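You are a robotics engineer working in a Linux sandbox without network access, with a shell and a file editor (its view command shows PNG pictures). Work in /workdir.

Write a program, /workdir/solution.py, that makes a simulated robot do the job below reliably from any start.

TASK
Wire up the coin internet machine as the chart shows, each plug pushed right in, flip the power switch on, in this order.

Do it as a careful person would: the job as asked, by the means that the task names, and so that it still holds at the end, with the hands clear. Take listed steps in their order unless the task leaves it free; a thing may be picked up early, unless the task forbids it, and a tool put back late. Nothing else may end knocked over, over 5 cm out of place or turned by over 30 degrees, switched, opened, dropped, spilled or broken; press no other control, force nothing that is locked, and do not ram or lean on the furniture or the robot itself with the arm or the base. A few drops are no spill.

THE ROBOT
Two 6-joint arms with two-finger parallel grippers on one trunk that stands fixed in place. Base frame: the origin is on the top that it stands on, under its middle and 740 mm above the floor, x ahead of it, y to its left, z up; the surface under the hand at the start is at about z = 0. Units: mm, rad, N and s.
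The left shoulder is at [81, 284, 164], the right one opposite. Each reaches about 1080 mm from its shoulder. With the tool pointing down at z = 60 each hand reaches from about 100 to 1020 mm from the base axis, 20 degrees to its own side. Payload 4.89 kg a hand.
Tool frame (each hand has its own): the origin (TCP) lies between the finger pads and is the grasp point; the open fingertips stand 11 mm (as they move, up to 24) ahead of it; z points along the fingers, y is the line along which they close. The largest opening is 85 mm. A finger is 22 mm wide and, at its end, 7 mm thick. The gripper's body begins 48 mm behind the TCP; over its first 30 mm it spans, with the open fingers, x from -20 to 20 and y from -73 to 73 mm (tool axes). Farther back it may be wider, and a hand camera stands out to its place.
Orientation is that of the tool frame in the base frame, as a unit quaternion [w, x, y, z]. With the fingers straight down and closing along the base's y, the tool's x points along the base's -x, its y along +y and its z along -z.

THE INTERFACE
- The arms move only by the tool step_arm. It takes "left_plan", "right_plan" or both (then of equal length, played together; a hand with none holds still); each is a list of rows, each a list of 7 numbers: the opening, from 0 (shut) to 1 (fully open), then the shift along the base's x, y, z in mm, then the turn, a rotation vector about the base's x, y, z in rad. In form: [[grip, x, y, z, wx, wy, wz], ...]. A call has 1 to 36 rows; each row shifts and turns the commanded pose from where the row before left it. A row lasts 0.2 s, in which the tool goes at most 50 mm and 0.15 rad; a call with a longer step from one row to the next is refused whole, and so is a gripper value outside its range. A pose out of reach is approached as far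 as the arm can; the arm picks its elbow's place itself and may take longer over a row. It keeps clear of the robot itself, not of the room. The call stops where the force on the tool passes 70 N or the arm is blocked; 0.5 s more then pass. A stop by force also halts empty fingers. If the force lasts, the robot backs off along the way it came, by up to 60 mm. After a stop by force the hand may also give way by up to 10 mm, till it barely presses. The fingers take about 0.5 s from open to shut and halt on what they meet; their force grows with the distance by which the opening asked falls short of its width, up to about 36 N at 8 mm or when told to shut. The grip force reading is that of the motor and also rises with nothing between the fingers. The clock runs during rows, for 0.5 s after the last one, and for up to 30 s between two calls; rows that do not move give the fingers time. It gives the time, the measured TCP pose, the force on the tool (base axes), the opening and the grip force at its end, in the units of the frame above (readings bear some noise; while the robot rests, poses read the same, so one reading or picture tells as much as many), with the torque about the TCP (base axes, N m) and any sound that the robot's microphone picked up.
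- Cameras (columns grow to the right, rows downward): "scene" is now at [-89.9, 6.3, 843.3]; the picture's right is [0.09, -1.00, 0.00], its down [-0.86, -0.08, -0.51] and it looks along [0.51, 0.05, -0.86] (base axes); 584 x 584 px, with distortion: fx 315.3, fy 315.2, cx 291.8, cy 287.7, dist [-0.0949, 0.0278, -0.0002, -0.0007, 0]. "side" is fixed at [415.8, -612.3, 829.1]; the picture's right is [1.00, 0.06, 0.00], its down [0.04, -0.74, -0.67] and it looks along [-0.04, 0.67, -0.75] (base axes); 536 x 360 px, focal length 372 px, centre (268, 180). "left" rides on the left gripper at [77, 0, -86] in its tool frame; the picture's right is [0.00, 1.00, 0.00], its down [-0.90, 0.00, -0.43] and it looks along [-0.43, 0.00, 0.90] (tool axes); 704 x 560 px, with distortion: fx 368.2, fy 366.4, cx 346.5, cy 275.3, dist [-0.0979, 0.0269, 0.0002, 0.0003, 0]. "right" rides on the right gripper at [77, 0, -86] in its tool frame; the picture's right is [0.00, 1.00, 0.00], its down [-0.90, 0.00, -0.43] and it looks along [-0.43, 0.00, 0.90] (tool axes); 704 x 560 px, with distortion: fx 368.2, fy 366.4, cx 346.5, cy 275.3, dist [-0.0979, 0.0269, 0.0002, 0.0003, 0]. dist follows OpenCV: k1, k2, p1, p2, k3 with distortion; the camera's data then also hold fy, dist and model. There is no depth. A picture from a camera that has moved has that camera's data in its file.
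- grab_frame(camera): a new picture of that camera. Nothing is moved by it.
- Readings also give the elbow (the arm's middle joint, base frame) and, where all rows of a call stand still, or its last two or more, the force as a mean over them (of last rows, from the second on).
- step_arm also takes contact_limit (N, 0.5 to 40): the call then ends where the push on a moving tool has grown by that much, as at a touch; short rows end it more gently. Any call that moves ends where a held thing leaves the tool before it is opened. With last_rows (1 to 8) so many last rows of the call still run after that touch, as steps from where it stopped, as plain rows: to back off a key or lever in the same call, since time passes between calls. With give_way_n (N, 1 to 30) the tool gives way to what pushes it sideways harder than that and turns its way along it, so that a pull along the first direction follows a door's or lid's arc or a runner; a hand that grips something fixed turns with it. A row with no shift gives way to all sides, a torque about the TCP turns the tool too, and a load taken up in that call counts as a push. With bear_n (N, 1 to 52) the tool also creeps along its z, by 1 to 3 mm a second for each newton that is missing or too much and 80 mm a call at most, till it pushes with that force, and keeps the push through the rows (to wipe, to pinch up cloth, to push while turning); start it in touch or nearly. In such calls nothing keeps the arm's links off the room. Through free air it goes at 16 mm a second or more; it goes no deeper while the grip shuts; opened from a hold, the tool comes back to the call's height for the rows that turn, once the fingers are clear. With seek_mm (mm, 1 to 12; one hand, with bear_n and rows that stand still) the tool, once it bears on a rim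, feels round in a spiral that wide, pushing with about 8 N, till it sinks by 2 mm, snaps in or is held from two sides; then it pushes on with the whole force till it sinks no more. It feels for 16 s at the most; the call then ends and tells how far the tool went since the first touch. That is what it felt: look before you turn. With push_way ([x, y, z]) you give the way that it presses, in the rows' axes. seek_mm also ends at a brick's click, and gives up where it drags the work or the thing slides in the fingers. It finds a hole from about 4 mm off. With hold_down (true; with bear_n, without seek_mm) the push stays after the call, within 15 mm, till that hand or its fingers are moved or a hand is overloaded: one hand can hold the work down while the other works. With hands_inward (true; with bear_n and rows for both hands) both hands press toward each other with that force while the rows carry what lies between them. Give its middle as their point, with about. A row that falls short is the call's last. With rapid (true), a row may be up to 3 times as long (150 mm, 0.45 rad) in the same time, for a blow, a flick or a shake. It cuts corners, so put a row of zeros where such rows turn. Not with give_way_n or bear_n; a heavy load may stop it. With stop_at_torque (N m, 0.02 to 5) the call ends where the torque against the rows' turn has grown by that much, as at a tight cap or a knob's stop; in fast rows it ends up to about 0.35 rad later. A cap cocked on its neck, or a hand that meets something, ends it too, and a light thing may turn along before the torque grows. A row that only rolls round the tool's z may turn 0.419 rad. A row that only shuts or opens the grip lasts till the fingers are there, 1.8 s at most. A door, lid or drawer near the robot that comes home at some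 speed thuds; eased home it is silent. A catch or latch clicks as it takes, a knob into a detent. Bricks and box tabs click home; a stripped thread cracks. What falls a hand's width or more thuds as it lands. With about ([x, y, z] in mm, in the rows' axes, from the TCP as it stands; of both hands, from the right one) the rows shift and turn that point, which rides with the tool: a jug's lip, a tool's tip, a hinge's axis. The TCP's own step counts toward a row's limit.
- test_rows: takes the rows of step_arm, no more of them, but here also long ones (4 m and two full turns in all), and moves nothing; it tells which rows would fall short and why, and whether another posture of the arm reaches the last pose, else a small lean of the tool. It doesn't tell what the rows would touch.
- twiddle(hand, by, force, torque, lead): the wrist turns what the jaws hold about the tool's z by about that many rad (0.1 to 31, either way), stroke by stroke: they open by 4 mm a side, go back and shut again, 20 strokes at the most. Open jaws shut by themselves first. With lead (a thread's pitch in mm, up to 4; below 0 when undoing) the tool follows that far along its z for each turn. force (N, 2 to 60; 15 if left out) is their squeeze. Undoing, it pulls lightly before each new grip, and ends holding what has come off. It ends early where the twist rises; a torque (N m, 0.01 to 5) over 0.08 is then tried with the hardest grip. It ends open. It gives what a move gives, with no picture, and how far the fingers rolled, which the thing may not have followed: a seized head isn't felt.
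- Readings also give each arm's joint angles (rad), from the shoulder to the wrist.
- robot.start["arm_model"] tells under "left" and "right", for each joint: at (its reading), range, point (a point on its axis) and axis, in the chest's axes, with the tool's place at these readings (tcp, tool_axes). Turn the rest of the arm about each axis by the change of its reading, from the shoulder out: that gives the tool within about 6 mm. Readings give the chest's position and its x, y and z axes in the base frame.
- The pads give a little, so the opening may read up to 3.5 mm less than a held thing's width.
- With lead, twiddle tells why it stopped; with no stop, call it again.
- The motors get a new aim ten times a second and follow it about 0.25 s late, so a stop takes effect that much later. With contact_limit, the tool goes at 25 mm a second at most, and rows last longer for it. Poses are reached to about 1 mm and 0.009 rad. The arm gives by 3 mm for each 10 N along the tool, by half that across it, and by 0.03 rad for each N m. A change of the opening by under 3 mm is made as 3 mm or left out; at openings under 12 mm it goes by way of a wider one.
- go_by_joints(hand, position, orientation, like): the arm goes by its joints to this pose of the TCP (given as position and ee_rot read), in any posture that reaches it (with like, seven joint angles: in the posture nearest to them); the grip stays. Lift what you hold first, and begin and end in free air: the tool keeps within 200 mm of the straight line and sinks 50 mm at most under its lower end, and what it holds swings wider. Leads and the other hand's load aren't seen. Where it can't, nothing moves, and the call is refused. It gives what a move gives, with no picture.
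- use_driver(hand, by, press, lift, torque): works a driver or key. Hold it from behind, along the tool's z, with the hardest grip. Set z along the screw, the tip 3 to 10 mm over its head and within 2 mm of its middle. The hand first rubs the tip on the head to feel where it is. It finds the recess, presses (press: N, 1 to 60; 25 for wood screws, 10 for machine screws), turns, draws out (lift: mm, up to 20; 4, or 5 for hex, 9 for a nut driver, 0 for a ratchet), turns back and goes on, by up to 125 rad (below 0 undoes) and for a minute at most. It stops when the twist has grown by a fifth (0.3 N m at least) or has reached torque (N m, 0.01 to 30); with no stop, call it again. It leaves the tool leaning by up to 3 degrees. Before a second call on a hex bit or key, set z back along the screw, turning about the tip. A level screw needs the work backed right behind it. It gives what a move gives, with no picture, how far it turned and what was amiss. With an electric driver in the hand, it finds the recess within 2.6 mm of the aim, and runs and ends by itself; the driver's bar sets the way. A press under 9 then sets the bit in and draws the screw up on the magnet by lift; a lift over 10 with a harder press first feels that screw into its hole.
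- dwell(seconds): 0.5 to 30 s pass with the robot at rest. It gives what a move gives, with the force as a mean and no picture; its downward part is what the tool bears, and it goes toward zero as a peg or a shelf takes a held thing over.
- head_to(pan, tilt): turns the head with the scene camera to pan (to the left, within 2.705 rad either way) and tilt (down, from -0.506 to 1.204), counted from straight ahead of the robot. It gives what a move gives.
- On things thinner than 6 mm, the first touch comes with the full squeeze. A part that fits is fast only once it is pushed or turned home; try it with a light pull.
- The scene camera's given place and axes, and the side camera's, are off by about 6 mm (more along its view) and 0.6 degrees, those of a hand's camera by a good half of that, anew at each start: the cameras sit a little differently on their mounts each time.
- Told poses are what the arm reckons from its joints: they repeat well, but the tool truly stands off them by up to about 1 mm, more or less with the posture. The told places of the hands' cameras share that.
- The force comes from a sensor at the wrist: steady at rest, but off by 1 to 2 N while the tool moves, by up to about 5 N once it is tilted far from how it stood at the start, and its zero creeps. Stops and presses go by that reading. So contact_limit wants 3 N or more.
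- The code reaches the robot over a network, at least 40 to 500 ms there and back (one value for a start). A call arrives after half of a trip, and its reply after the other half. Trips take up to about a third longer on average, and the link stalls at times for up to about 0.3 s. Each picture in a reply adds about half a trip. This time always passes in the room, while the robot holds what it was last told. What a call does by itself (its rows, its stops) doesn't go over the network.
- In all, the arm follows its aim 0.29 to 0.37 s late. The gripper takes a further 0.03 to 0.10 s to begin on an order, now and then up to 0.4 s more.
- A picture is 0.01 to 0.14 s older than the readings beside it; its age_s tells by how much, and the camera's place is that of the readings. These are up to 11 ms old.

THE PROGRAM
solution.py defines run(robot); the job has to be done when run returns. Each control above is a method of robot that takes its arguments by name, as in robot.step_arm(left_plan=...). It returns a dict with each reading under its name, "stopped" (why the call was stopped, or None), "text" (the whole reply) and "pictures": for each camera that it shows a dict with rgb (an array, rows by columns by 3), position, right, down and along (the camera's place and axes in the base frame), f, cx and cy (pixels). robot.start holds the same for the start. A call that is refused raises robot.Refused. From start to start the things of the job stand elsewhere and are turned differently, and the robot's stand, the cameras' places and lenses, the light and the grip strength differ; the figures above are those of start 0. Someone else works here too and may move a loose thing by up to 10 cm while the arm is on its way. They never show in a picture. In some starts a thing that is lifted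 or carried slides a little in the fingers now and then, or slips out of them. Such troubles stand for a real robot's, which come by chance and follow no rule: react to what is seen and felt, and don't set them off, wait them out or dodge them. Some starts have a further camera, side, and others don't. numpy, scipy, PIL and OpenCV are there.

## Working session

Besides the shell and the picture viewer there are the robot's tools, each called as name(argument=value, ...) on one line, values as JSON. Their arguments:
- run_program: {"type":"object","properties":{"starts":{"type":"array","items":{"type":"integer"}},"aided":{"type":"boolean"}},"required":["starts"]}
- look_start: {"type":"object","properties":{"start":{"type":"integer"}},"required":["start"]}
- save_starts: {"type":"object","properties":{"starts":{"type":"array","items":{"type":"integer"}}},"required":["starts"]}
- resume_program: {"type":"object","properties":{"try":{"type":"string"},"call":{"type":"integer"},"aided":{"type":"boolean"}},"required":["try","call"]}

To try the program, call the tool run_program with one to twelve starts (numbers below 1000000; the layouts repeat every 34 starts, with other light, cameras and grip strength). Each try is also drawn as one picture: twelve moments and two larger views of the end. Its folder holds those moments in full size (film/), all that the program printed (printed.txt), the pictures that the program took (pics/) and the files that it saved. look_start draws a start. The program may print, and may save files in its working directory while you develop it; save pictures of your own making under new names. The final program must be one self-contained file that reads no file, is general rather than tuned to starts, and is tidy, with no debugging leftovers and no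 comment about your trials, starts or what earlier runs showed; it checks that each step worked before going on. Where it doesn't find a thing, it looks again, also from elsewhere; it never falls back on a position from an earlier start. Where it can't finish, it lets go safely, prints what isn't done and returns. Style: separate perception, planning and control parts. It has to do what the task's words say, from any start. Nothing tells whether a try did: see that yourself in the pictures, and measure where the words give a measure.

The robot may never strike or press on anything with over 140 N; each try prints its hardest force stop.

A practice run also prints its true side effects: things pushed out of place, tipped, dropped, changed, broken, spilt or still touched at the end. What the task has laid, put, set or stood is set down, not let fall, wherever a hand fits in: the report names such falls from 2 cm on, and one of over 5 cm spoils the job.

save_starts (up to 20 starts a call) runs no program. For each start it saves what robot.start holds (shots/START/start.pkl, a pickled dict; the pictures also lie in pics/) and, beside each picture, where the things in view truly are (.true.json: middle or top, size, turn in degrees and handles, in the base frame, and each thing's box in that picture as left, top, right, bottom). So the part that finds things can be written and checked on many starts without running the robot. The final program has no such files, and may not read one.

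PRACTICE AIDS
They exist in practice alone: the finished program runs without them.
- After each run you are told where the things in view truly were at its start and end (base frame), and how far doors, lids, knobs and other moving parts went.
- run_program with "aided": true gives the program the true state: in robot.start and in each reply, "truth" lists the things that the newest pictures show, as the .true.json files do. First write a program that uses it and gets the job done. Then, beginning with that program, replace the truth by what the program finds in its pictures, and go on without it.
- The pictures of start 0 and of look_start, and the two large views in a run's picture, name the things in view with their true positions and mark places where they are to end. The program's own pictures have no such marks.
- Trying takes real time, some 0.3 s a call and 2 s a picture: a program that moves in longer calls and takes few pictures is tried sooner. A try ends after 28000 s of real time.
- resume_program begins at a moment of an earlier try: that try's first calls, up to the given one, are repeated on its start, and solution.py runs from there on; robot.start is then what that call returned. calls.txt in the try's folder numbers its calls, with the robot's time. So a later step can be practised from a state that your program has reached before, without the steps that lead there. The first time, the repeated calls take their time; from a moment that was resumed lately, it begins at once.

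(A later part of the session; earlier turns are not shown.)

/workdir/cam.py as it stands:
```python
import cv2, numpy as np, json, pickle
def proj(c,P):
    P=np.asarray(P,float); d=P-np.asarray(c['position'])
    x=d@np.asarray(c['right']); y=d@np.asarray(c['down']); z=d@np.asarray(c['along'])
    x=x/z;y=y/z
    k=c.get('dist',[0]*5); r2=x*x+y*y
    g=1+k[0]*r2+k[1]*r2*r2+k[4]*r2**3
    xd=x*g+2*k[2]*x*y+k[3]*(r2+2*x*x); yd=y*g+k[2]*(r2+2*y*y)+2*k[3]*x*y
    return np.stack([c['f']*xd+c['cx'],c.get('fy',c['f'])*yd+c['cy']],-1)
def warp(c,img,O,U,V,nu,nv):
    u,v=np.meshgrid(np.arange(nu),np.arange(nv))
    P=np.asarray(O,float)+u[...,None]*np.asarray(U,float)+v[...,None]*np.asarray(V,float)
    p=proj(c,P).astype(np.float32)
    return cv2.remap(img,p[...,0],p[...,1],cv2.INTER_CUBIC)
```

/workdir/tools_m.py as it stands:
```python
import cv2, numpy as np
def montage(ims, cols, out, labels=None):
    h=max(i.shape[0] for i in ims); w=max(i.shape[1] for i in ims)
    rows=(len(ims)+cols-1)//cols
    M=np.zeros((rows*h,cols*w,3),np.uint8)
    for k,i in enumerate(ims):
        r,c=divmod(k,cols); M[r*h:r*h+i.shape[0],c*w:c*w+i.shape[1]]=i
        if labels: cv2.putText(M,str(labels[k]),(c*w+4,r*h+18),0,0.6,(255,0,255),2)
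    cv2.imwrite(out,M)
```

```bash
cd /workdir; ls runs; cat runs/*7_start0/printed.txt | cut -c1-150; grep -h "reach" runs/*/printed.txt | grep '^c ' | cut -c1-200
```

```text
003_start0
004_start0
005_start8
006_start1
007_start0
007_start10
007_start19
007_start27
007_start3
007_start9
c left [318.2, 60.5, 199.8] F [0.3, -0.2, 0.8] T [0.06, 0.03, 0.01] w 85.2 0.0  [] 10.3 1.5
c left [358.1, 89.6, 109.4] F [1.2, -1.3, 1.0] T [0.22, 0.14, 0.08] w 85.2 0.1  [] 12.7 1.1
c left [358.2, 19.9, 110.1] F [0.0, 0.0, 1.3] T [-0.02, 0.02, 0.01] w 85.2 0.1  [] 15.5 1.3
c left [397.9, 55.2, 260.5] F [0.5, -1.4, 0.9] T [0.18, 0.04, 0.12] w 85.2 0.1  [] 17.9 1.1
left 378 240 [0, 5, 10, 15, 20]
left 378 290 [0, 5, 10]
left 378 340 [0, 5, 10]
left 428 340 [0, 5, 10, 15]
left 378 190 [0, 5, 10, 15, 20, 30]
left 378 -320 [0]
left 378 -370 [0, 5, 10]
left 378 -420 [0, 5, 10]
left 428 -420 [0, 5, 10, 15, 20]
minr 0 -40 [128, 128, 128]
minr 0 -30 [128, 155, 128]
minr 0 -20 [146, 190, 163]
minr 0 -10 [198, 207, 207]
minr 0 0 [251, 251, 251]
minr 0 10 [303, 295, 295]
minr 0 15 [330, 321, 312]
minr -30 -40 [128, 172, 128]
minr -30 -30 [155, 198, 128]
minr -30 -20 [181, 207, 146]
minr -30 -10 [207, 216, 198]
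minr -30 0 [251, 251, 251]
minr -30 10 [303, 277, 303]
minr -30 15 [321, 286, 330]
minr -60 -40 [163, 216, 128]
minr -60 -30 [190, 216, 146]
minr -60 -20 [207, 225, 172]
minr -60 -10 [216, 242, 207]
minr -60 0 [251, 251, 251]
minr -60 10 [277, 251, 303]
minr -60 15 [295, 242, 330]
c right [317.9, -60.2, 199.9] F [-0.8, -1.2, 1.0] T [0.16, -0.1, 0.04] w 85.2 0.1  [] 133.8 2.0
c right [358.1, -90.2, 110.7] F [-1.8, -1.0, 1.3] T [0.06, -0.14, 0.05] w 85.2 0.1  [] 136.1 1.1
c right [358.1, -19.9, 109.8] F [0.0, -0.9, 1.5] T [0.15, 0.04, 0.07] w 85.2 0.0  [] 138.9 1.2
c right [398.7, 54.9, 259.4] F [-2.3, -1.7, 0.2] T [0.15, -0.28, 0.17] w 85.2 0.0  [] 141.4 1.0
right 378 290 [0]
right 378 340 [0]
right 428 340 [0, 5, 10, 15, 20]
right 378 -320 [0, 5, 10]
right 378 -370 [0, 5]
right 378 -420 [0, 5]
right 428 -420 [0, 5, 10, 15]
side right [329.3, -59.9, 109.4] F [-3.9, -3.3, -1.0] T [0.35, -0.34, -0.45] w 85.2 0.1  [] 165.1 2.6
```

```bash
cd /workdir; cat >> tools_m.py <<'E'
import pickle,glob
def V(r,n):
    f=glob.glob(f'/workdir/runs/{r}/v{n:03d}_*.pkl')[0]; return pickle.load(open(f,'rb'))
def L(r,n): return np.ascontiguousarray(V(r,n)[0]['rgb'][...,::-1])
E
python3 -c "
from tools_m import *
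montage([L('007_start0',n) for n in (12,13,14,15)],2,'tmp/a.png')
montage([L('007_start27',n) for n in (1,2,4,5,6,7)],3,'tmp/b.png')
"
```

```text
(no output)
```

View /workdir/tmp/a.png

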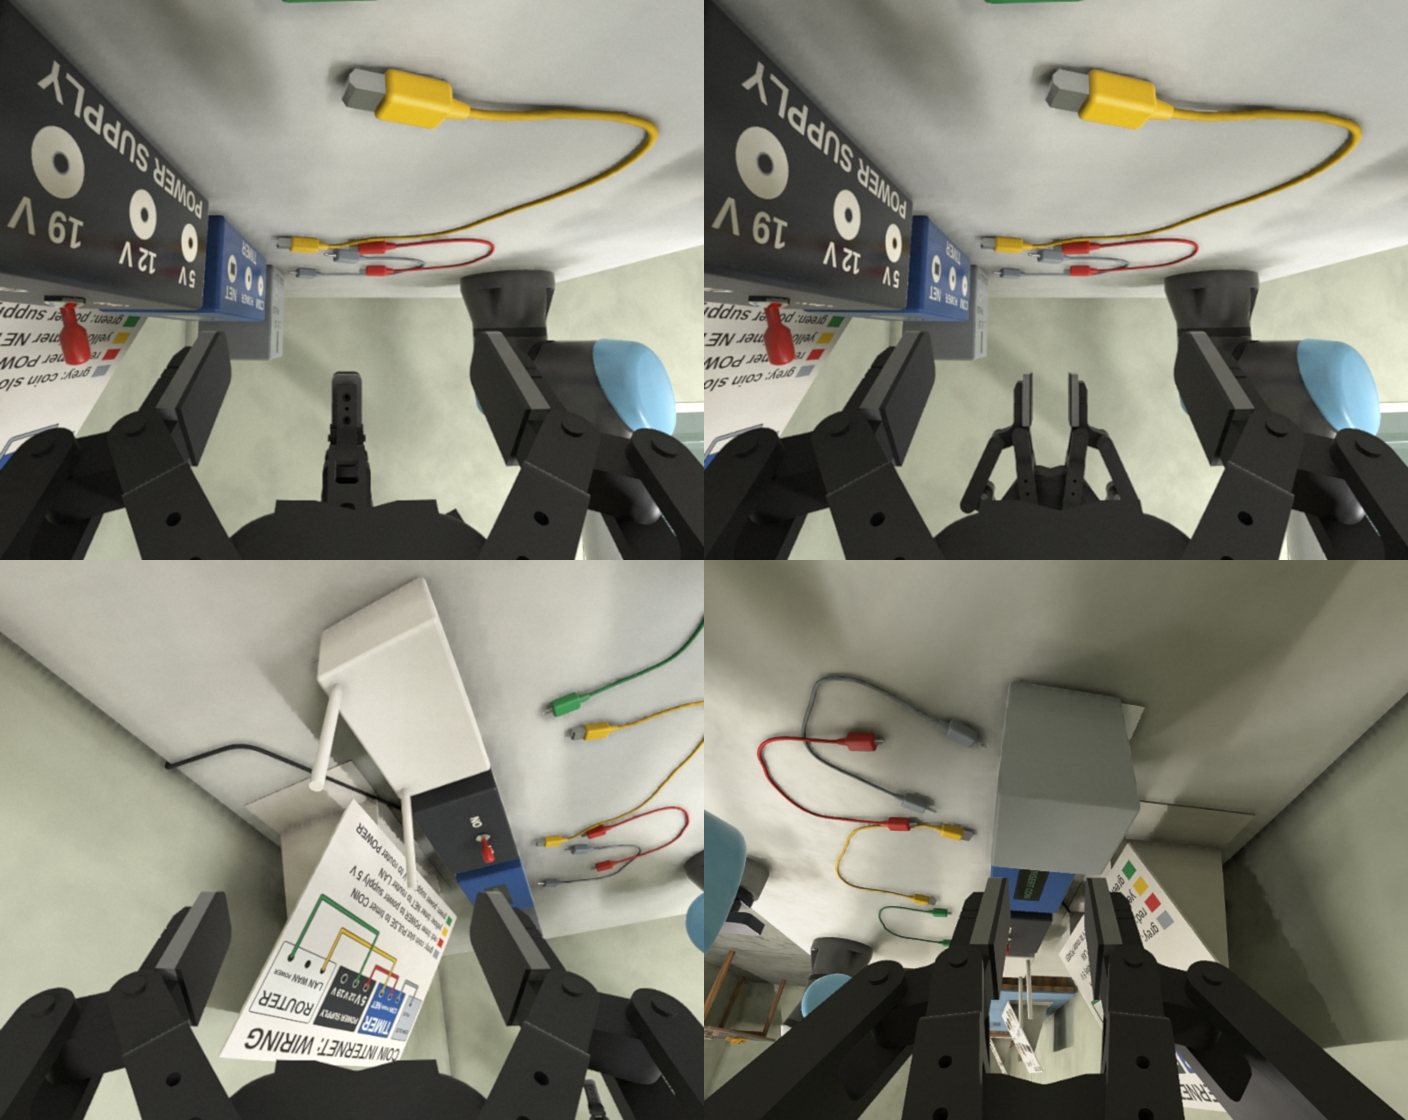

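View /workdir/tmp/b.png

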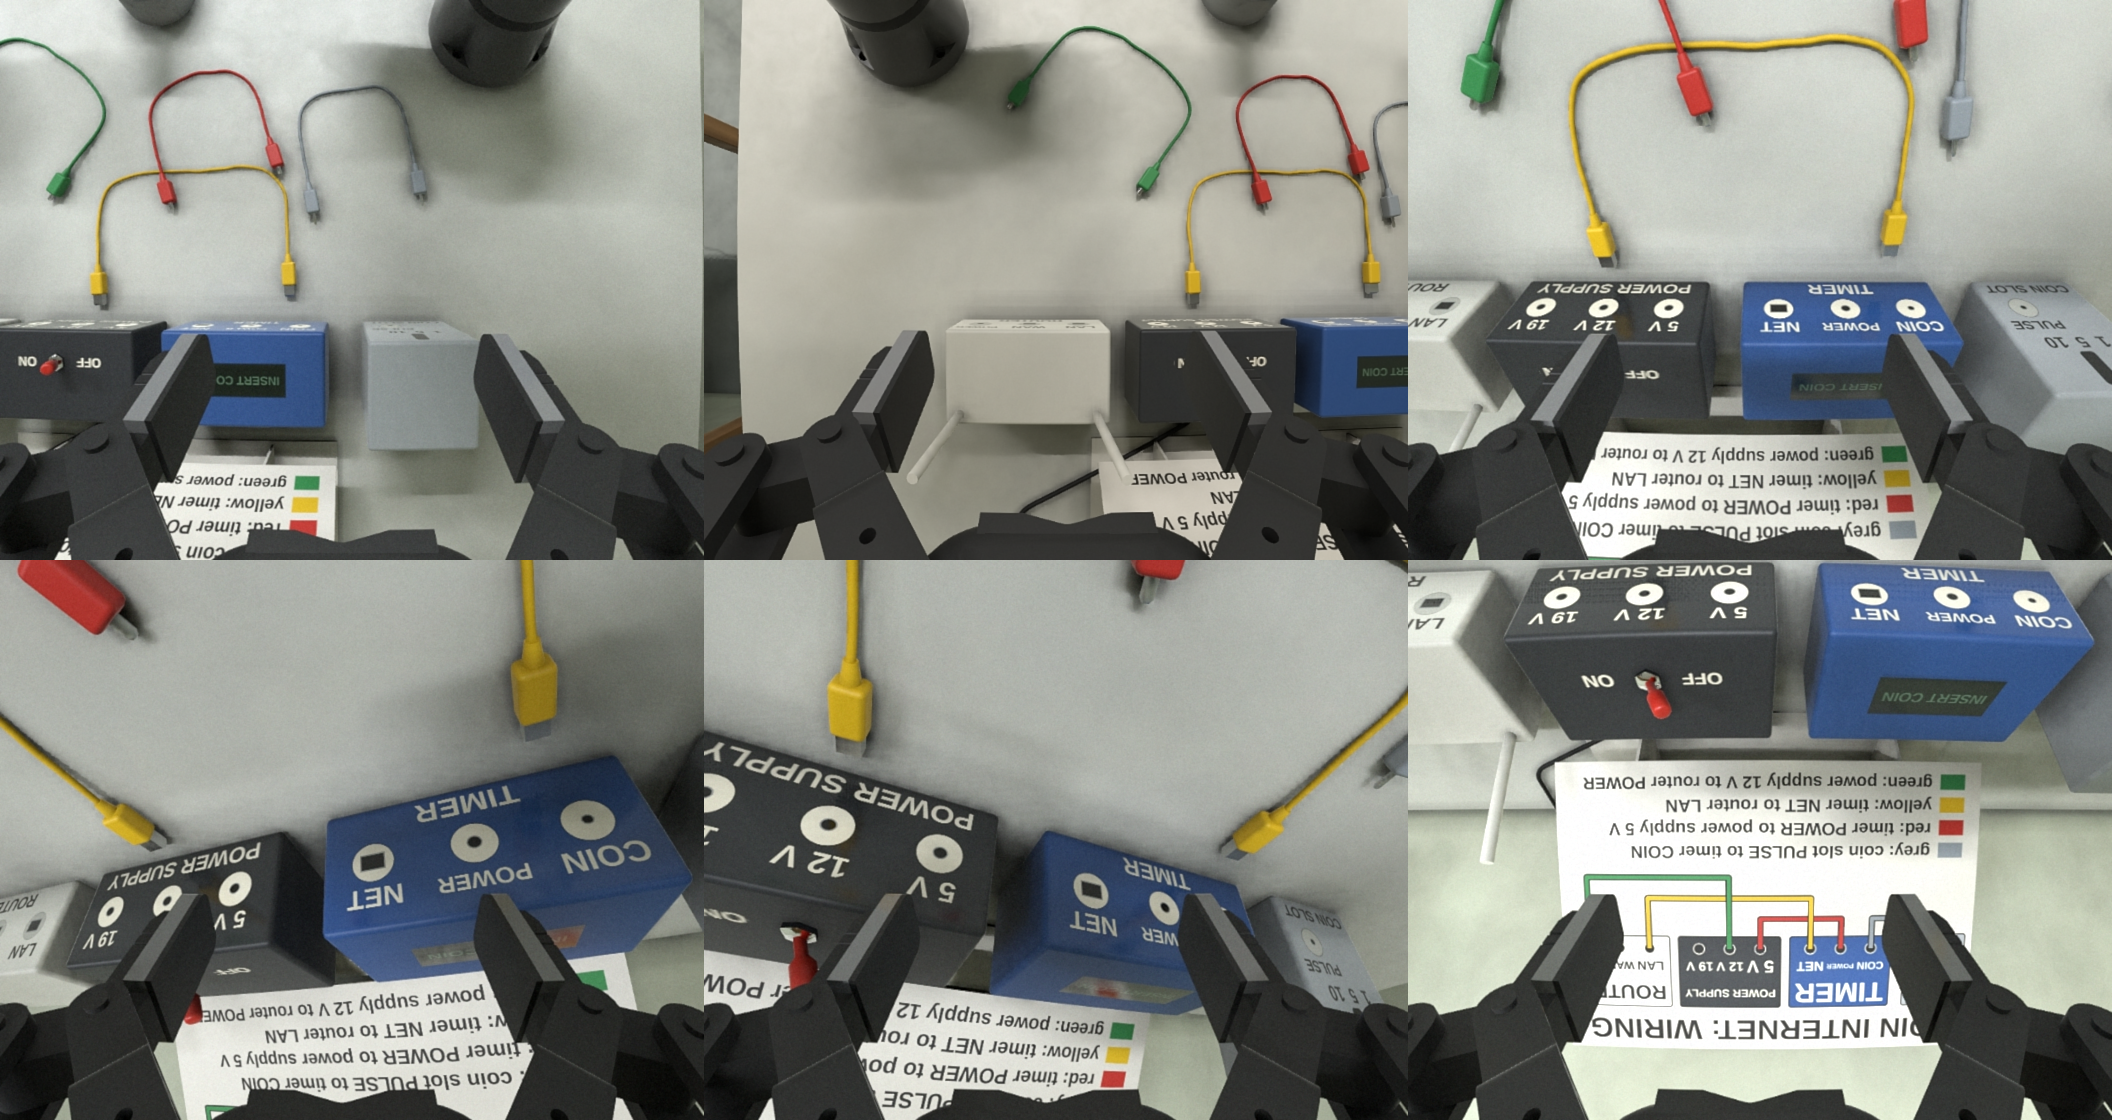

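```bash
cd /workdir; python3 -c "
from tools_m import *
from scipy.spatial.transform import Rotation as Rot
np.set_printoptions(precision=2,suppress=True)
for r in ['007_start0','007_start27','005_start8']:
  for n in range(1,16):
    c,p,w=V(r,n)
    if p is None: continue
    Rc=np.array([c['right'],c['down'],c['along']]).T
    print(r,n,glob.glob(f'runs/{r}/v{n:03d}*')[0][-9:-4],p[1].T@(c['position']-p[0]),Rot.from_matrix(p[1].T@Rc).as_euler('zyx',degrees=True),c['age_s'])
"
```

```text
007_start0 1 _left [ 77.47  -0.33 -86.08] [ 89.78 -25.48  -0.14] 0.026
007_start0 2 right [ 77.35  -0.21 -85.59] [ 89.86 -25.52   0.05] 0.047
007_start0 4 _left [ 77.7    0.36 -86.38] [ 89.92 -25.54  -0.01] 0.042
007_start0 5 _left [ 77.76  -0.45 -86.29] [ 89.88 -25.55  -0.11] 0.019
007_start0 6 _left [ 77.6    0.32 -86.57] [ 89.84 -25.48  -0.22] 0.029
007_start0 7 _left [ 77.61  -0.09 -86.84] [ 89.95 -25.56  -0.13] 0.029
007_start0 8 right [ 77.28  -0.49 -85.9 ] [ 89.93 -25.47  -0.15] 0.041
007_start0 9 right [ 77.35   0.2  -86.48] [ 89.94 -25.44  -0.1 ] 0.031
007_start0 10 right [ 77.14  -0.73 -86.01] [ 89.86 -25.39  -0.12] 0.051
007_start0 11 right [ 77.64  -0.38 -86.5 ] [ 89.99 -25.52  -0.09] 0.028
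007_start0 12 right [ 77.36   0.76 -86.47] [ 89.95 -25.52  -0.12] 0.031
007_start0 13 right [ 77.14   0.65 -86.5 ] [ 89.84 -25.52  -0.22] 0.041
007_start0 14 right [ 77.58   0.74 -86.16] [ 89.87 -25.55  -0.01] 0.038
007_start0 15 _left [ 76.79  -1.21 -86.46] [ 89.77 -25.41  -0.24] 0.026
007_start27 1 _left [ 75.68   0.31 -86.77] [ 90.01 -25.47   0.05] 0.025
007_start27 2 right [ 76.13   1.38 -86.2 ] [ 90.03 -25.61   0.15] 0.025
007_start27 4 _left [ 75.6    0.57 -85.83] [ 90.05 -25.56   0.14] 0.017
007_start27 5 _left [ 75.9    0.26 -85.63] [ 89.92 -25.51  -0.11] 0.014
007_start27 6 _left [ 76.17  -0.07 -85.42] [ 89.94 -25.59  -0.07] 0.045
007_start27 7 _left [ 76.13   0.4  -85.48] [ 89.94 -25.54  -0.04] 0.042
007_start27 8 right [ 76.1    0.79 -85.69] [ 89.95 -25.58   0.01] 0.043
007_start27 9 right [ 76.14   0.75 -85.31] [ 89.97 -25.55   0.14] 0.04
007_start27 10 right [ 76.29   0.6  -85.78] [ 89.92 -25.47  -0.11] 0.037
007_start27 11 right [ 76.71   0.7  -85.32] [ 90.   -25.54   0.07] 0.024Traceback (most recent call last):
  File "<string>", line 7, in <module>
    c,p,w=V(r,n)
          ~^^^^^
  File "/workdir/tools_m.py", line 12, in V
    f=glob.glob(f'/workdir/runs/{r}/v{n:03d}_*.pkl')[0]; return pickle.load(open(f,'rb'))
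      ~~~~~~~~~~~~~~~~~~~~~~~~~~~~~~~~~~~~~~~~~~~~~~^^^
IndexError: list index out of range
```

```bash
cd /workdir; cat > ba1.py <<'E'
from cam import *
from tools_m import *
from scipy.optimize import least_squares
from scipy.spatial.transform import Rotation as Rot
np.set_printoptions(precision=2,suppress=True,linewidth=200)
SY=[355,255,200,145,55,0,-55,-145,-200,-255]; KIND='jjbnbbbnnb'
def templ(k,s=.25,r=10):
    n=int(r/s); y,x=np.mgrid[-n:n+1,-n:n+1]*s
    d={'j':np.hypot(x,y)-2.2,'b':np.hypot(x,y)-3.2,'n':np.maximum(abs(x)-6.3,abs(y)-4.4)}[k]
    return np.clip(.5+d/1.2,0,1).astype(np.float32),(np.hypot(x,y)<=r).astype(np.float32)
def find(c,P,k,reach):
    s=.25; n=int((reach+10)/s)
    g=c['rgb'].astype(np.float32).mean(2)
    w=warp(c,g,P+[0,n*s,n*s],[0,-s,0],[0,0,-s],2*n+1,2*n+1)
    T,M=templ(k); r=np.nan_to_num(cv2.matchTemplate(w,T,cv2.TM_CCOEFF_NORMED,mask=M),posinf=0,neginf=0)
    i,j=np.unravel_index(r.argmax(),r.shape); m=r.shape[0]//2
    return P+[0,-(j-m)*s,-(i-m)*s],r.max(),w
def adj(c,d,base=None):
    R=np.array([c['right'],c['down'],c['along']]).T; p=np.array(c['position'])
    if base is not None:
        p=base[0]+base[1]@[77,0,-86]; R=base[1]@np.array([[0,1,0],[-.9025,0,-.4307],[-.4307,0,.9025]]).T
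    R2=R@Rot.from_rotvec(d[3:]).as_matrix()
    return dict(c,position=p+R@d[:3],right=R2[:,0],down=R2[:,1],along=R2[:,2])
if __name__=='__main__':
  ims=[]
  for s,fx,my in [(0,428,-15),(3,428,-165),(9,378,-115),(10,428,-65),(19,428,-65),(27,428,-65)]:
    for ns in((4,5,6,7),(8,9,10,11)):
        D=[]
        for n in ns:
            c,p,w=V(f'007_start{s}',n)
            for y,k in zip(SY,KIND):
                P=np.array([fx,my+y,40.]); uv=proj(c,P)
                if not(30<uv[0]<674 and 20<uv[1]<540): continue
                Q,sc,w=find(c,P,k,9)
                if sc>.8:
                    D.append((c,p,y,proj(c,Q)))
                    if len(ims)<60 and s in(9,19,27) and n in(4,5,9,10): ims.append(cv2.cvtColor(warp(c,c['rgb'],Q+[0,16,16],[0,-.25,0],[0,0,-.25],129,129),cv2.COLOR_RGB2BGR))
        for mode in(0,1):
            def res(x):
                r=[(proj(adj(c,x[:6],p if mode else None),[x[6]-x[9]*y,x[7]+y,x[8]])-uv)/.4 for c,p,y,uv in D]
                return np.r_[np.ravel(r),x[:3]/4,x[3:6]/.008]
            o=least_squares(res,np.r_[np.zeros(6),fx,my,40,0],loss='soft_l1')
            print(s,len(D),mode,o.x[:3],np.degrees(o.x[3:6]),o.x[6:9]-[fx,my,40],'%.2f'%np.degrees(o.x[9]),'rms %.2f'%(np.sqrt(np.mean(o.fun[:-6]**2))*.4))
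  montage(ims,12,'tmp/a.png')
E
python3 ba1.py
```

```text
0 29 0 [ 1.56 -1.03 -4.02] [-0.02  0.03 -0.06] [-0.9   0.26  0.42] 0.09 rms 0.13
0 29 1 [ 2.24 -0.61 -4.03] [-0.14  0.03 -0.06] [0.39 0.51 0.99] -0.01 rms 0.19
0 26 0 [-1.9   1.22 -6.21] [-0.13  0.28 -0.22] [-0.9  -0.03  1.19] 0.06 rms 0.18
0 26 1 [-2.38  1.95 -6.3 ] [-0.13  0.4  -0.25] [ 0.04 -0.14  1.97] 0.08 rms 0.15
3 18 0 [-0.59 -6.68 -4.76] [-0.18  0.37  0.08] [-0.23 -0.97  0.93] 0.11 rms 0.16
3 18 1 [ 1.11 -7.98 -3.58] [-0.29  0.21  0.06] [-0.73  1.15 -1.12] -0.02 rms 0.16
3 28 0 [-2.02 -0.43  1.93] [-0.04  0.07 -0.06] [0.88 0.11 0.4 ] -0.01 rms 0.18
3 28 1 [-2.32 -0.25  1.51] [-0.07  0.11 -0.22] [0.11 1.01 0.99] 0.09 rms 0.16
9 25 0 [ 0.9  -2.09  1.03] [0.35 0.18 0.13] [-0.03  0.21 -1.01] 0.13 rms 0.22
9 25 1 [ 1.72 -0.65  0.97] [ 0.48 -0.06  0.21] [-1.22  0.78 -0.69] -0.14 rms 0.36
9 27 0 [ 1.52  1.2  -3.17] [ 0.25  0.15 -0.08] [ 1.09 -0.35 -0.32] 0.03 rms 0.13
9 27 1 [ 0.65  1.98 -3.75] [ 0.2   0.26 -0.03] [-0.1  -0.5   0.77] 0.01 rms 0.31
10 27 0 [-1.99  0.52  4.51] [ 0.18  0.22 -0.08] [-0.11  0.58 -0.38] 0.17 rms 0.12
10 27 1 [-1.97  1.04  3.87] [0.16 0.13 0.02] [-0.31 -0.44  0.23] 0.05 rms 0.17
10 24 0 [-0.04 -3.73  1.94] [ 0.31  0.24 -0.46] [-0.17  0.18  1.13] -0.09 rms 0.25
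10 24 1 [ 0.59 -2.97  1.63] [ 0.29  0.11 -0.39] [ 0.54 -0.03  2.15] -0.16 rms 0.28
19 26 0 [-1.27 -1.3   1.52] [0.   0.54 0.01] [ 0.81 -0.14  0.43] -0.03 rms 0.11
19 26 1 [-1.36 -1.25  1.84] [0.06 0.52 0.08] [ 0.13 -0.13 -0.09] -0.05 rms 0.12
19 27 0 [-2.34 -2.39 -4.26] [-0.16 -0.06 -0.31] [0.86 0.21 0.92] -0.11 rms 0.18
19 27 1 [-3.28 -2.64 -4.32] [-0.14  0.07 -0.29] [-0.21 -0.58  0.93] -0.09 rms 0.27
27 26 0 [0.52 0.93 4.28] [-0.04 -0.04  0.09] [ 0.32 -0.27 -0.46] 0.07 rms 0.16
27 26 1 [1.91 2.37 3.66] [-0.11 -0.2   0.17] [-0.71  0.17  1.12] -0.11 rms 0.31
27 29 0 [-3.29  1.88 -0.37] [-0.15  0.19 -0.23] [0.79 0.4  0.63] -0.01 rms 0.13
27 29 1 [-3.33  2.98 -1.26] [-0.1   0.22 -0.33] [-0.42 -0.2   2.01] 0.07 rms 0.18
```

View /workdir/tmp/a.png

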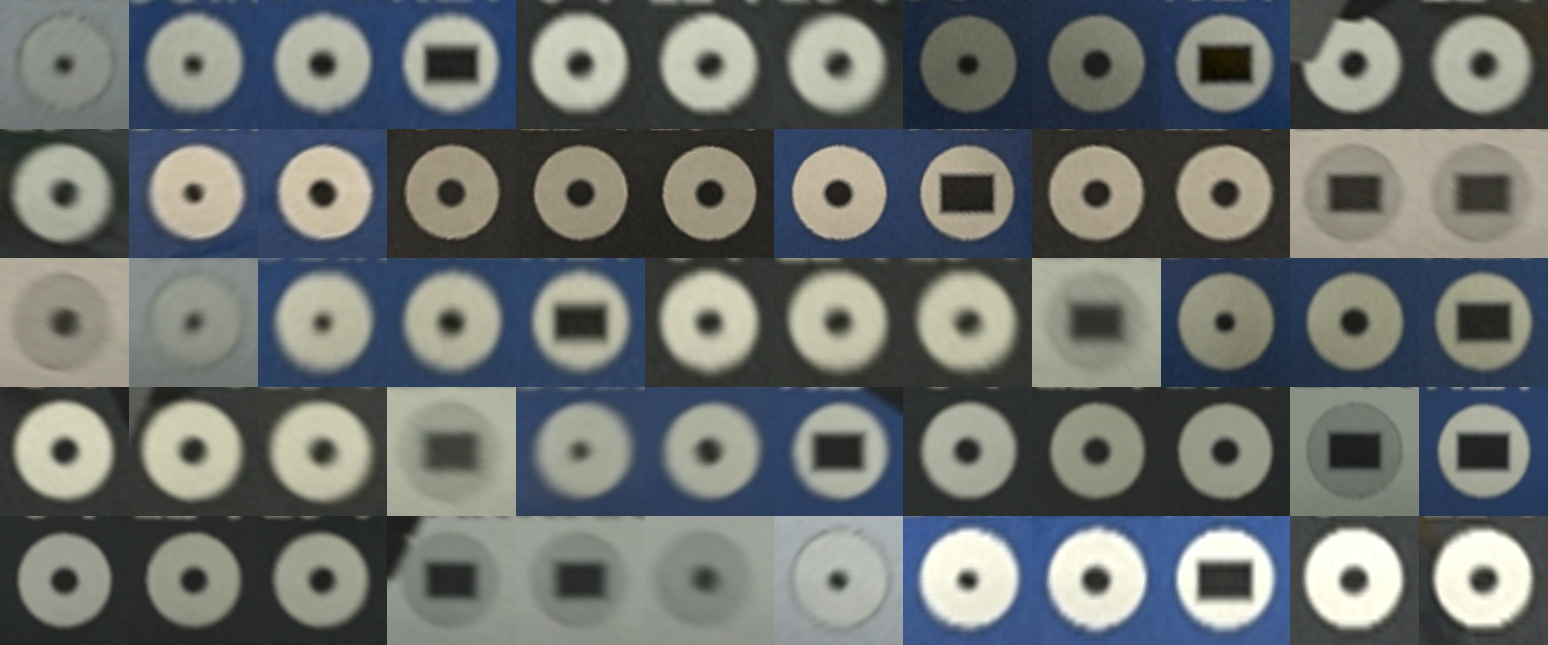

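```bash
cd /workdir; ls; cat devlib.py; cat cam.py; cat tools_m.py; cat ba1.py; cat solution.py; ls runs
```

```text
__pycache__
ba0.py
ba1.py
cam.py
devlib.py
pics
runs
shots
solution.py
start0
tmp
tools_m.py
import numpy as np, os, sys, time, pickle
from scipy.spatial.transform import Rotation as Rot
np.set_printoptions(precision=1,suppress=True,linewidth=200)
def R_of(q): return Rot.from_quat([q[1],q[2],q[3],q[0]]).as_matrix()
DOWN=np.diag([-1.,1,-1])
def Rz(a): return Rot.from_euler('z',a,degrees=True).as_matrix()
def ori(tilt,yaw=0): return Rz(yaw)@Rot.from_euler('y',-tilt,degrees=True).as_matrix()@DOWN
class A:
    def __init__(s,robot): s.r=robot; s.last=robot.start; s.g={'left':1,'right':1}; s.truth=robot.start.get('truth'); s.n=0
    def pose(s,h): return np.array(s.last[h+'_position']),R_of(s.last[h+'_ee_rot'])
    def step(s,h,rows,tag='',**kw):
        t=time.time()
        s.last=s.r.step_arm(**{h+'_plan':[[float(x) for x in r] for r in rows]},**kw); L=s.last
        extra=[l for l in L['text'].split('\n') if not l.startswith(('time_s','left_','right_','chest','head','left j','right j'))]
        if tag or L['stopped']: print(tag,h,L[h+'_position'],'F',L[h+'_contact_force'],'T',L[h+'_torque'],'w',L[h+'_gripper_width'],L[h+'_grip_force'],(L['stopped'] or '')[:60],[e[:70] for e in extra if not e.startswith('stopped')],L['time_s'],'%.1f'%(time.time()-t))
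        return L
    def move(s,h,p,R=None,g=None,v=45,tag='',**kw):
        p0,R0=s.pose(h)
        if R is None: R=R0
        if g is not None: s.g[h]=g
        d=np.array(p)-p0; w=Rot.from_matrix(R@R0.T).as_rotvec()
        n=int(max(1,np.ceil(np.linalg.norm(d)/v),np.ceil(np.linalg.norm(w)/.14)))
        rows=[[s.g[h],*(d/n),*(w/n)] for _ in range(n)]+[[s.g[h],0,0,0,0,0,0]]
        return s.step(h,rows,tag,**kw)
    def grip(s,h,g):
        s.g[h]=g; return s.step(h,[[g,0,0,0,0,0,0]]*2,'grip')
    def look(s,c,name=None):
        r=s.r.grab_frame(camera=c); s.truth=r.get('truth'); s.n+=1
        pickle.dump((r['pictures'][c],s.pose(c) if c in s.g else None,s.last.get(c+'_gripper_width')),open(f'v{s.n:03d}_{c}.pkl','wb'))
        if name: print('  pic',s.n,[(t['centre'],t['yaw']+90,t['tilt'],t['foot_top_z']) for t in s.truth if t['name']==name])
        return r
import cv2, numpy as np, json, pickle
def proj(c,P):
    P=np.asarray(P,float); d=P-np.asarray(c['position'])
    x=d@np.asarray(c['right']); y=d@np.asarray(c['down']); z=d@np.asarray(c['along'])
    x=x/z;y=y/z
    k=c.get('dist',[0]*5); r2=x*x+y*y
    g=1+k[0]*r2+k[1]*r2*r2+k[4]*r2**3
    xd=x*g+2*k[2]*x*y+k[3]*(r2+2*x*x); yd=y*g+k[2]*(r2+2*y*y)+2*k[3]*x*y
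    return np.stack([c['f']*xd+c['cx'],c.get('fy',c['f'])*yd+c['cy']],-1)
def warp(c,img,O,U,V,nu,nv):
    u,v=np.meshgrid(np.arange(nu),np.arange(nv))
    P=np.asarray(O,float)+u[...,None]*np.asarray(U,float)+v[...,None]*np.asarray(V,float)
    p=proj(c,P).astype(np.float32)
    return cv2.remap(img,p[...,0],p[...,1],cv2.INTER_CUBIC)
import cv2, numpy as np
def montage(ims, cols, out, labels=None):
    h=max(i.shape[0] for i in ims); w=max(i.shape[1] for i in ims)
    rows=(len(ims)+cols-1)//cols
    M=np.zeros((rows*h,cols*w,3),np.uint8)
    for k,i in enumerate(ims):
        r,c=divmod(k,cols); M[r*h:r*h+i.shape[0],c*w:c*w+i.shape[1]]=i
        if labels: cv2.putText(M,str(labels[k]),(c*w+4,r*h+18),0,0.6,(255,0,255),2)
    cv2.imwrite(out,M)
import pickle,glob
def V(r,n):
    f=glob.glob(f'/workdir/runs/{r}/v{n:03d}_*.pkl')[0]; return pickle.load(open(f,'rb'))
def L(r,n): return np.ascontiguousarray(V(r,n)[0]['rgb'][...,::-1])
from cam import *
from tools_m import *
from scipy.optimize import least_squares
from scipy.spatial.transform import Rotation as Rot
np.set_printoptions(precision=2,suppress=True,linewidth=200)
SY=[355,255,200,145,55,0,-55,-145,-200,-255]; KIND='jjbnbbbnnb'
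def templ(k,s=.25,r=10):
    n=int(r/s); y,x=np.mgrid[-n:n+1,-n:n+1]*s
    d={'j':np.hypot(x,y)-2.2,'b':np.hypot(x,y)-3.2,'n':np.maximum(abs(x)-6.3,abs(y)-4.4)}[k]
    return np.clip(.5+d/1.2,0,1).astype(np.float32),(np.hypot(x,y)<=r).astype(np.float32)
def find(c,P,k,reach):
    s=.25; n=int((reach+10)/s)
    g=c['rgb'].astype(np.float32).mean(2)
    w=warp(c,g,P+[0,n*s,n*s],[0,-s,0],[0,0,-s],2*n+1,2*n+1)
    T,M=templ(k); r=np.nan_to_num(cv2.matchTemplate(w,T,cv2.TM_CCOEFF_NORMED,mask=M),posinf=0,neginf=0)
    i,j=np.unravel_index(r.argmax(),r.shape); m=r.shape[0]//2
    return P+[0,-(j-m)*s,-(i-m)*s],r.max(),w
def adj(c,d,base=None):
    R=np.array([c['right'],c['down'],c['along']]).T; p=np.array(c['position'])
    if base is not None:
        p=base[0]+base[1]@[77,0,-86]; R=base[1]@np.array([[0,1,0],[-.9025,0,-.4307],[-.4307,0,.9025]]).T
    R2=R@Rot.from_rotvec(d[3:]).as_matrix()
    return dict(c,position=p+R@d[:3],right=R2[:,0],down=R2[:,1],along=R2[:,2])
if __name__=='__main__':
  ims=[]
  for s,fx,my in [(0,428,-15),(3,428,-165),(9,378,-115),(10,428,-65),(19,428,-65),(27,428,-65)]:
    for ns in((4,5,6,7),(8,9,10,11)):
        D=[]
        for n in ns:
            c,p,w=V(f'007_start{s}',n)
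            for y,k in zip(SY,KIND):
                P=np.array([fx,my+y,40.]); uv=proj(c,P)
                if not(30<uv[0]<674 and 20<uv[1]<540): continue
                Q,sc,w=find(c,P,k,9)
                if sc>.8:
                    D.append((c,p,y,proj(c,Q)))
                    if len(ims)<60 and s in(9,19,27) and n in(4,5,9,10): ims.append(cv2.cvtColor(warp(c,c['rgb'],Q+[0,16,16],[0,-.25,0],[0,0,-.25],129,129),cv2.COLOR_RGB2BGR))
        for mode in(0,1):
            def res(x):
                r=[(proj(adj(c,x[:6],p if mode else None),[x[6]-x[9]*y,x[7]+y,x[8]])-uv)/.4 for c,p,y,uv in D]
                return np.r_[np.ravel(r),x[:3]/4,x[3:6]/.008]
            o=least_squares(res,np.r_[np.zeros(6),fx,my,40,0],loss='soft_l1')
            print(s,len(D),mode,o.x[:3],np.degrees(o.x[3:6]),o.x[6:9]-[fx,my,40],'%.2f'%np.degrees(o.x[9]),'rms %.2f'%(np.sqrt(np.mean(o.fun[:-6]**2))*.4))
  montage(ims,12,'tmp/a.png')
import sys; sys.path.insert(0,'/workdir')
from devlib import *
def ok(a,h,poses):
    p0,R0=a.pose(h); rows=[]
    for p,R in poses:
        rows.append([.2,*(np.array(p)-p0),*Rot.from_matrix(R@R0.T).as_rotvec()]); p0,R0=np.array(p),R
    r=a.r.test_rows(**{h+'_plan':[[float(x) for x in q] for q in rows]})
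    return 'every row' in r['text']
def run(robot):
    a=A(robot); sw=[t for t in a.truth if t['name']=='power switch'][0]['pivot']; fx=sw[0]-35; my=sw[1]
    a.move('left',[400,240,340],ori(-25)); a.move('right',[400,-240,340],ori(-25))
    a.look('left');a.look('right');a.look('scene')
    a.move('right',[420,-520,380],ori(0))
    for h,s in (('left',1),('right',-1)):
        a.move(h,[fx-110,s*60,200],ori(10),tag='c');a.look(h)
        a.move(h,[fx-70,s*90,110],ori(28,-20*s),tag='c');a.look(h)
        a.move(h,[fx-70,s*20,110],ori(25,25*s),tag='c');a.look(h)
        a.move(h,[fx-30,my+70,260],ori(40),tag='c');a.look(h)
        if my==-15:
          for x,y in ([(378,240),(378,290),(378,340),(428,340),(378,190)] if h=='left' else [(378,290),(378,340),(428,340)])+[(378,-320),(378,-370),(378,-420),(428,-420)]:
            print(h,x,y,[t for t in (0,5,10,15,20,30) if ok(a,h,[([x-58,y,130],ori(t)),(np.array([x-45,y,40])-ori(t)[:,2]*20,ori(t)),(np.array([x-15,y,40])-ori(t)[:,2]*20,ori(t))])])
          if h=='left':
            for ang in (0,-30,-60):
              for t in (-40,-30,-20,-10,0,10,15):
                out=[]
                for yaw in(0,35,-35):
                  lo,hi=120,400
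                  for i in range(5):
                    r=(lo+hi)/2; p=np.array([60+r*np.cos(np.radians(ang)),420+r*np.sin(np.radians(ang)),7]); R=ori(t,yaw)
                    if ok(a,h,[([380,200,150],R),(p-R[:,2]*70,R),(p-R[:,2]*20,R)]): hi=r
                    else: lo=r
                  out.append(int(hi))
                print('minr',ang,t,out)
        a.move(h,[420,s*520,380],ori(0))
    if my==-15:
        a.move('left',[330,110,150],ori(0),g=.2)
        a.move('right',[330,-60,110],ori(55,90),tag='side'); a.look('right')
        a.move('left',[330,110,150],ori(0,90),g=.33); a.look('right')
        a.move('left',[420,520,380],ori(0))
        a.move('right',[480,-330,300],ori(30,60)); a.look('right')
        a.move('left',[450,480,250],ori(30,-80)); a.look('left')
003_start0
004_start0
005_start8
006_start1
007_start0
007_start10
007_start19
007_start27
007_start3
007_start9
```

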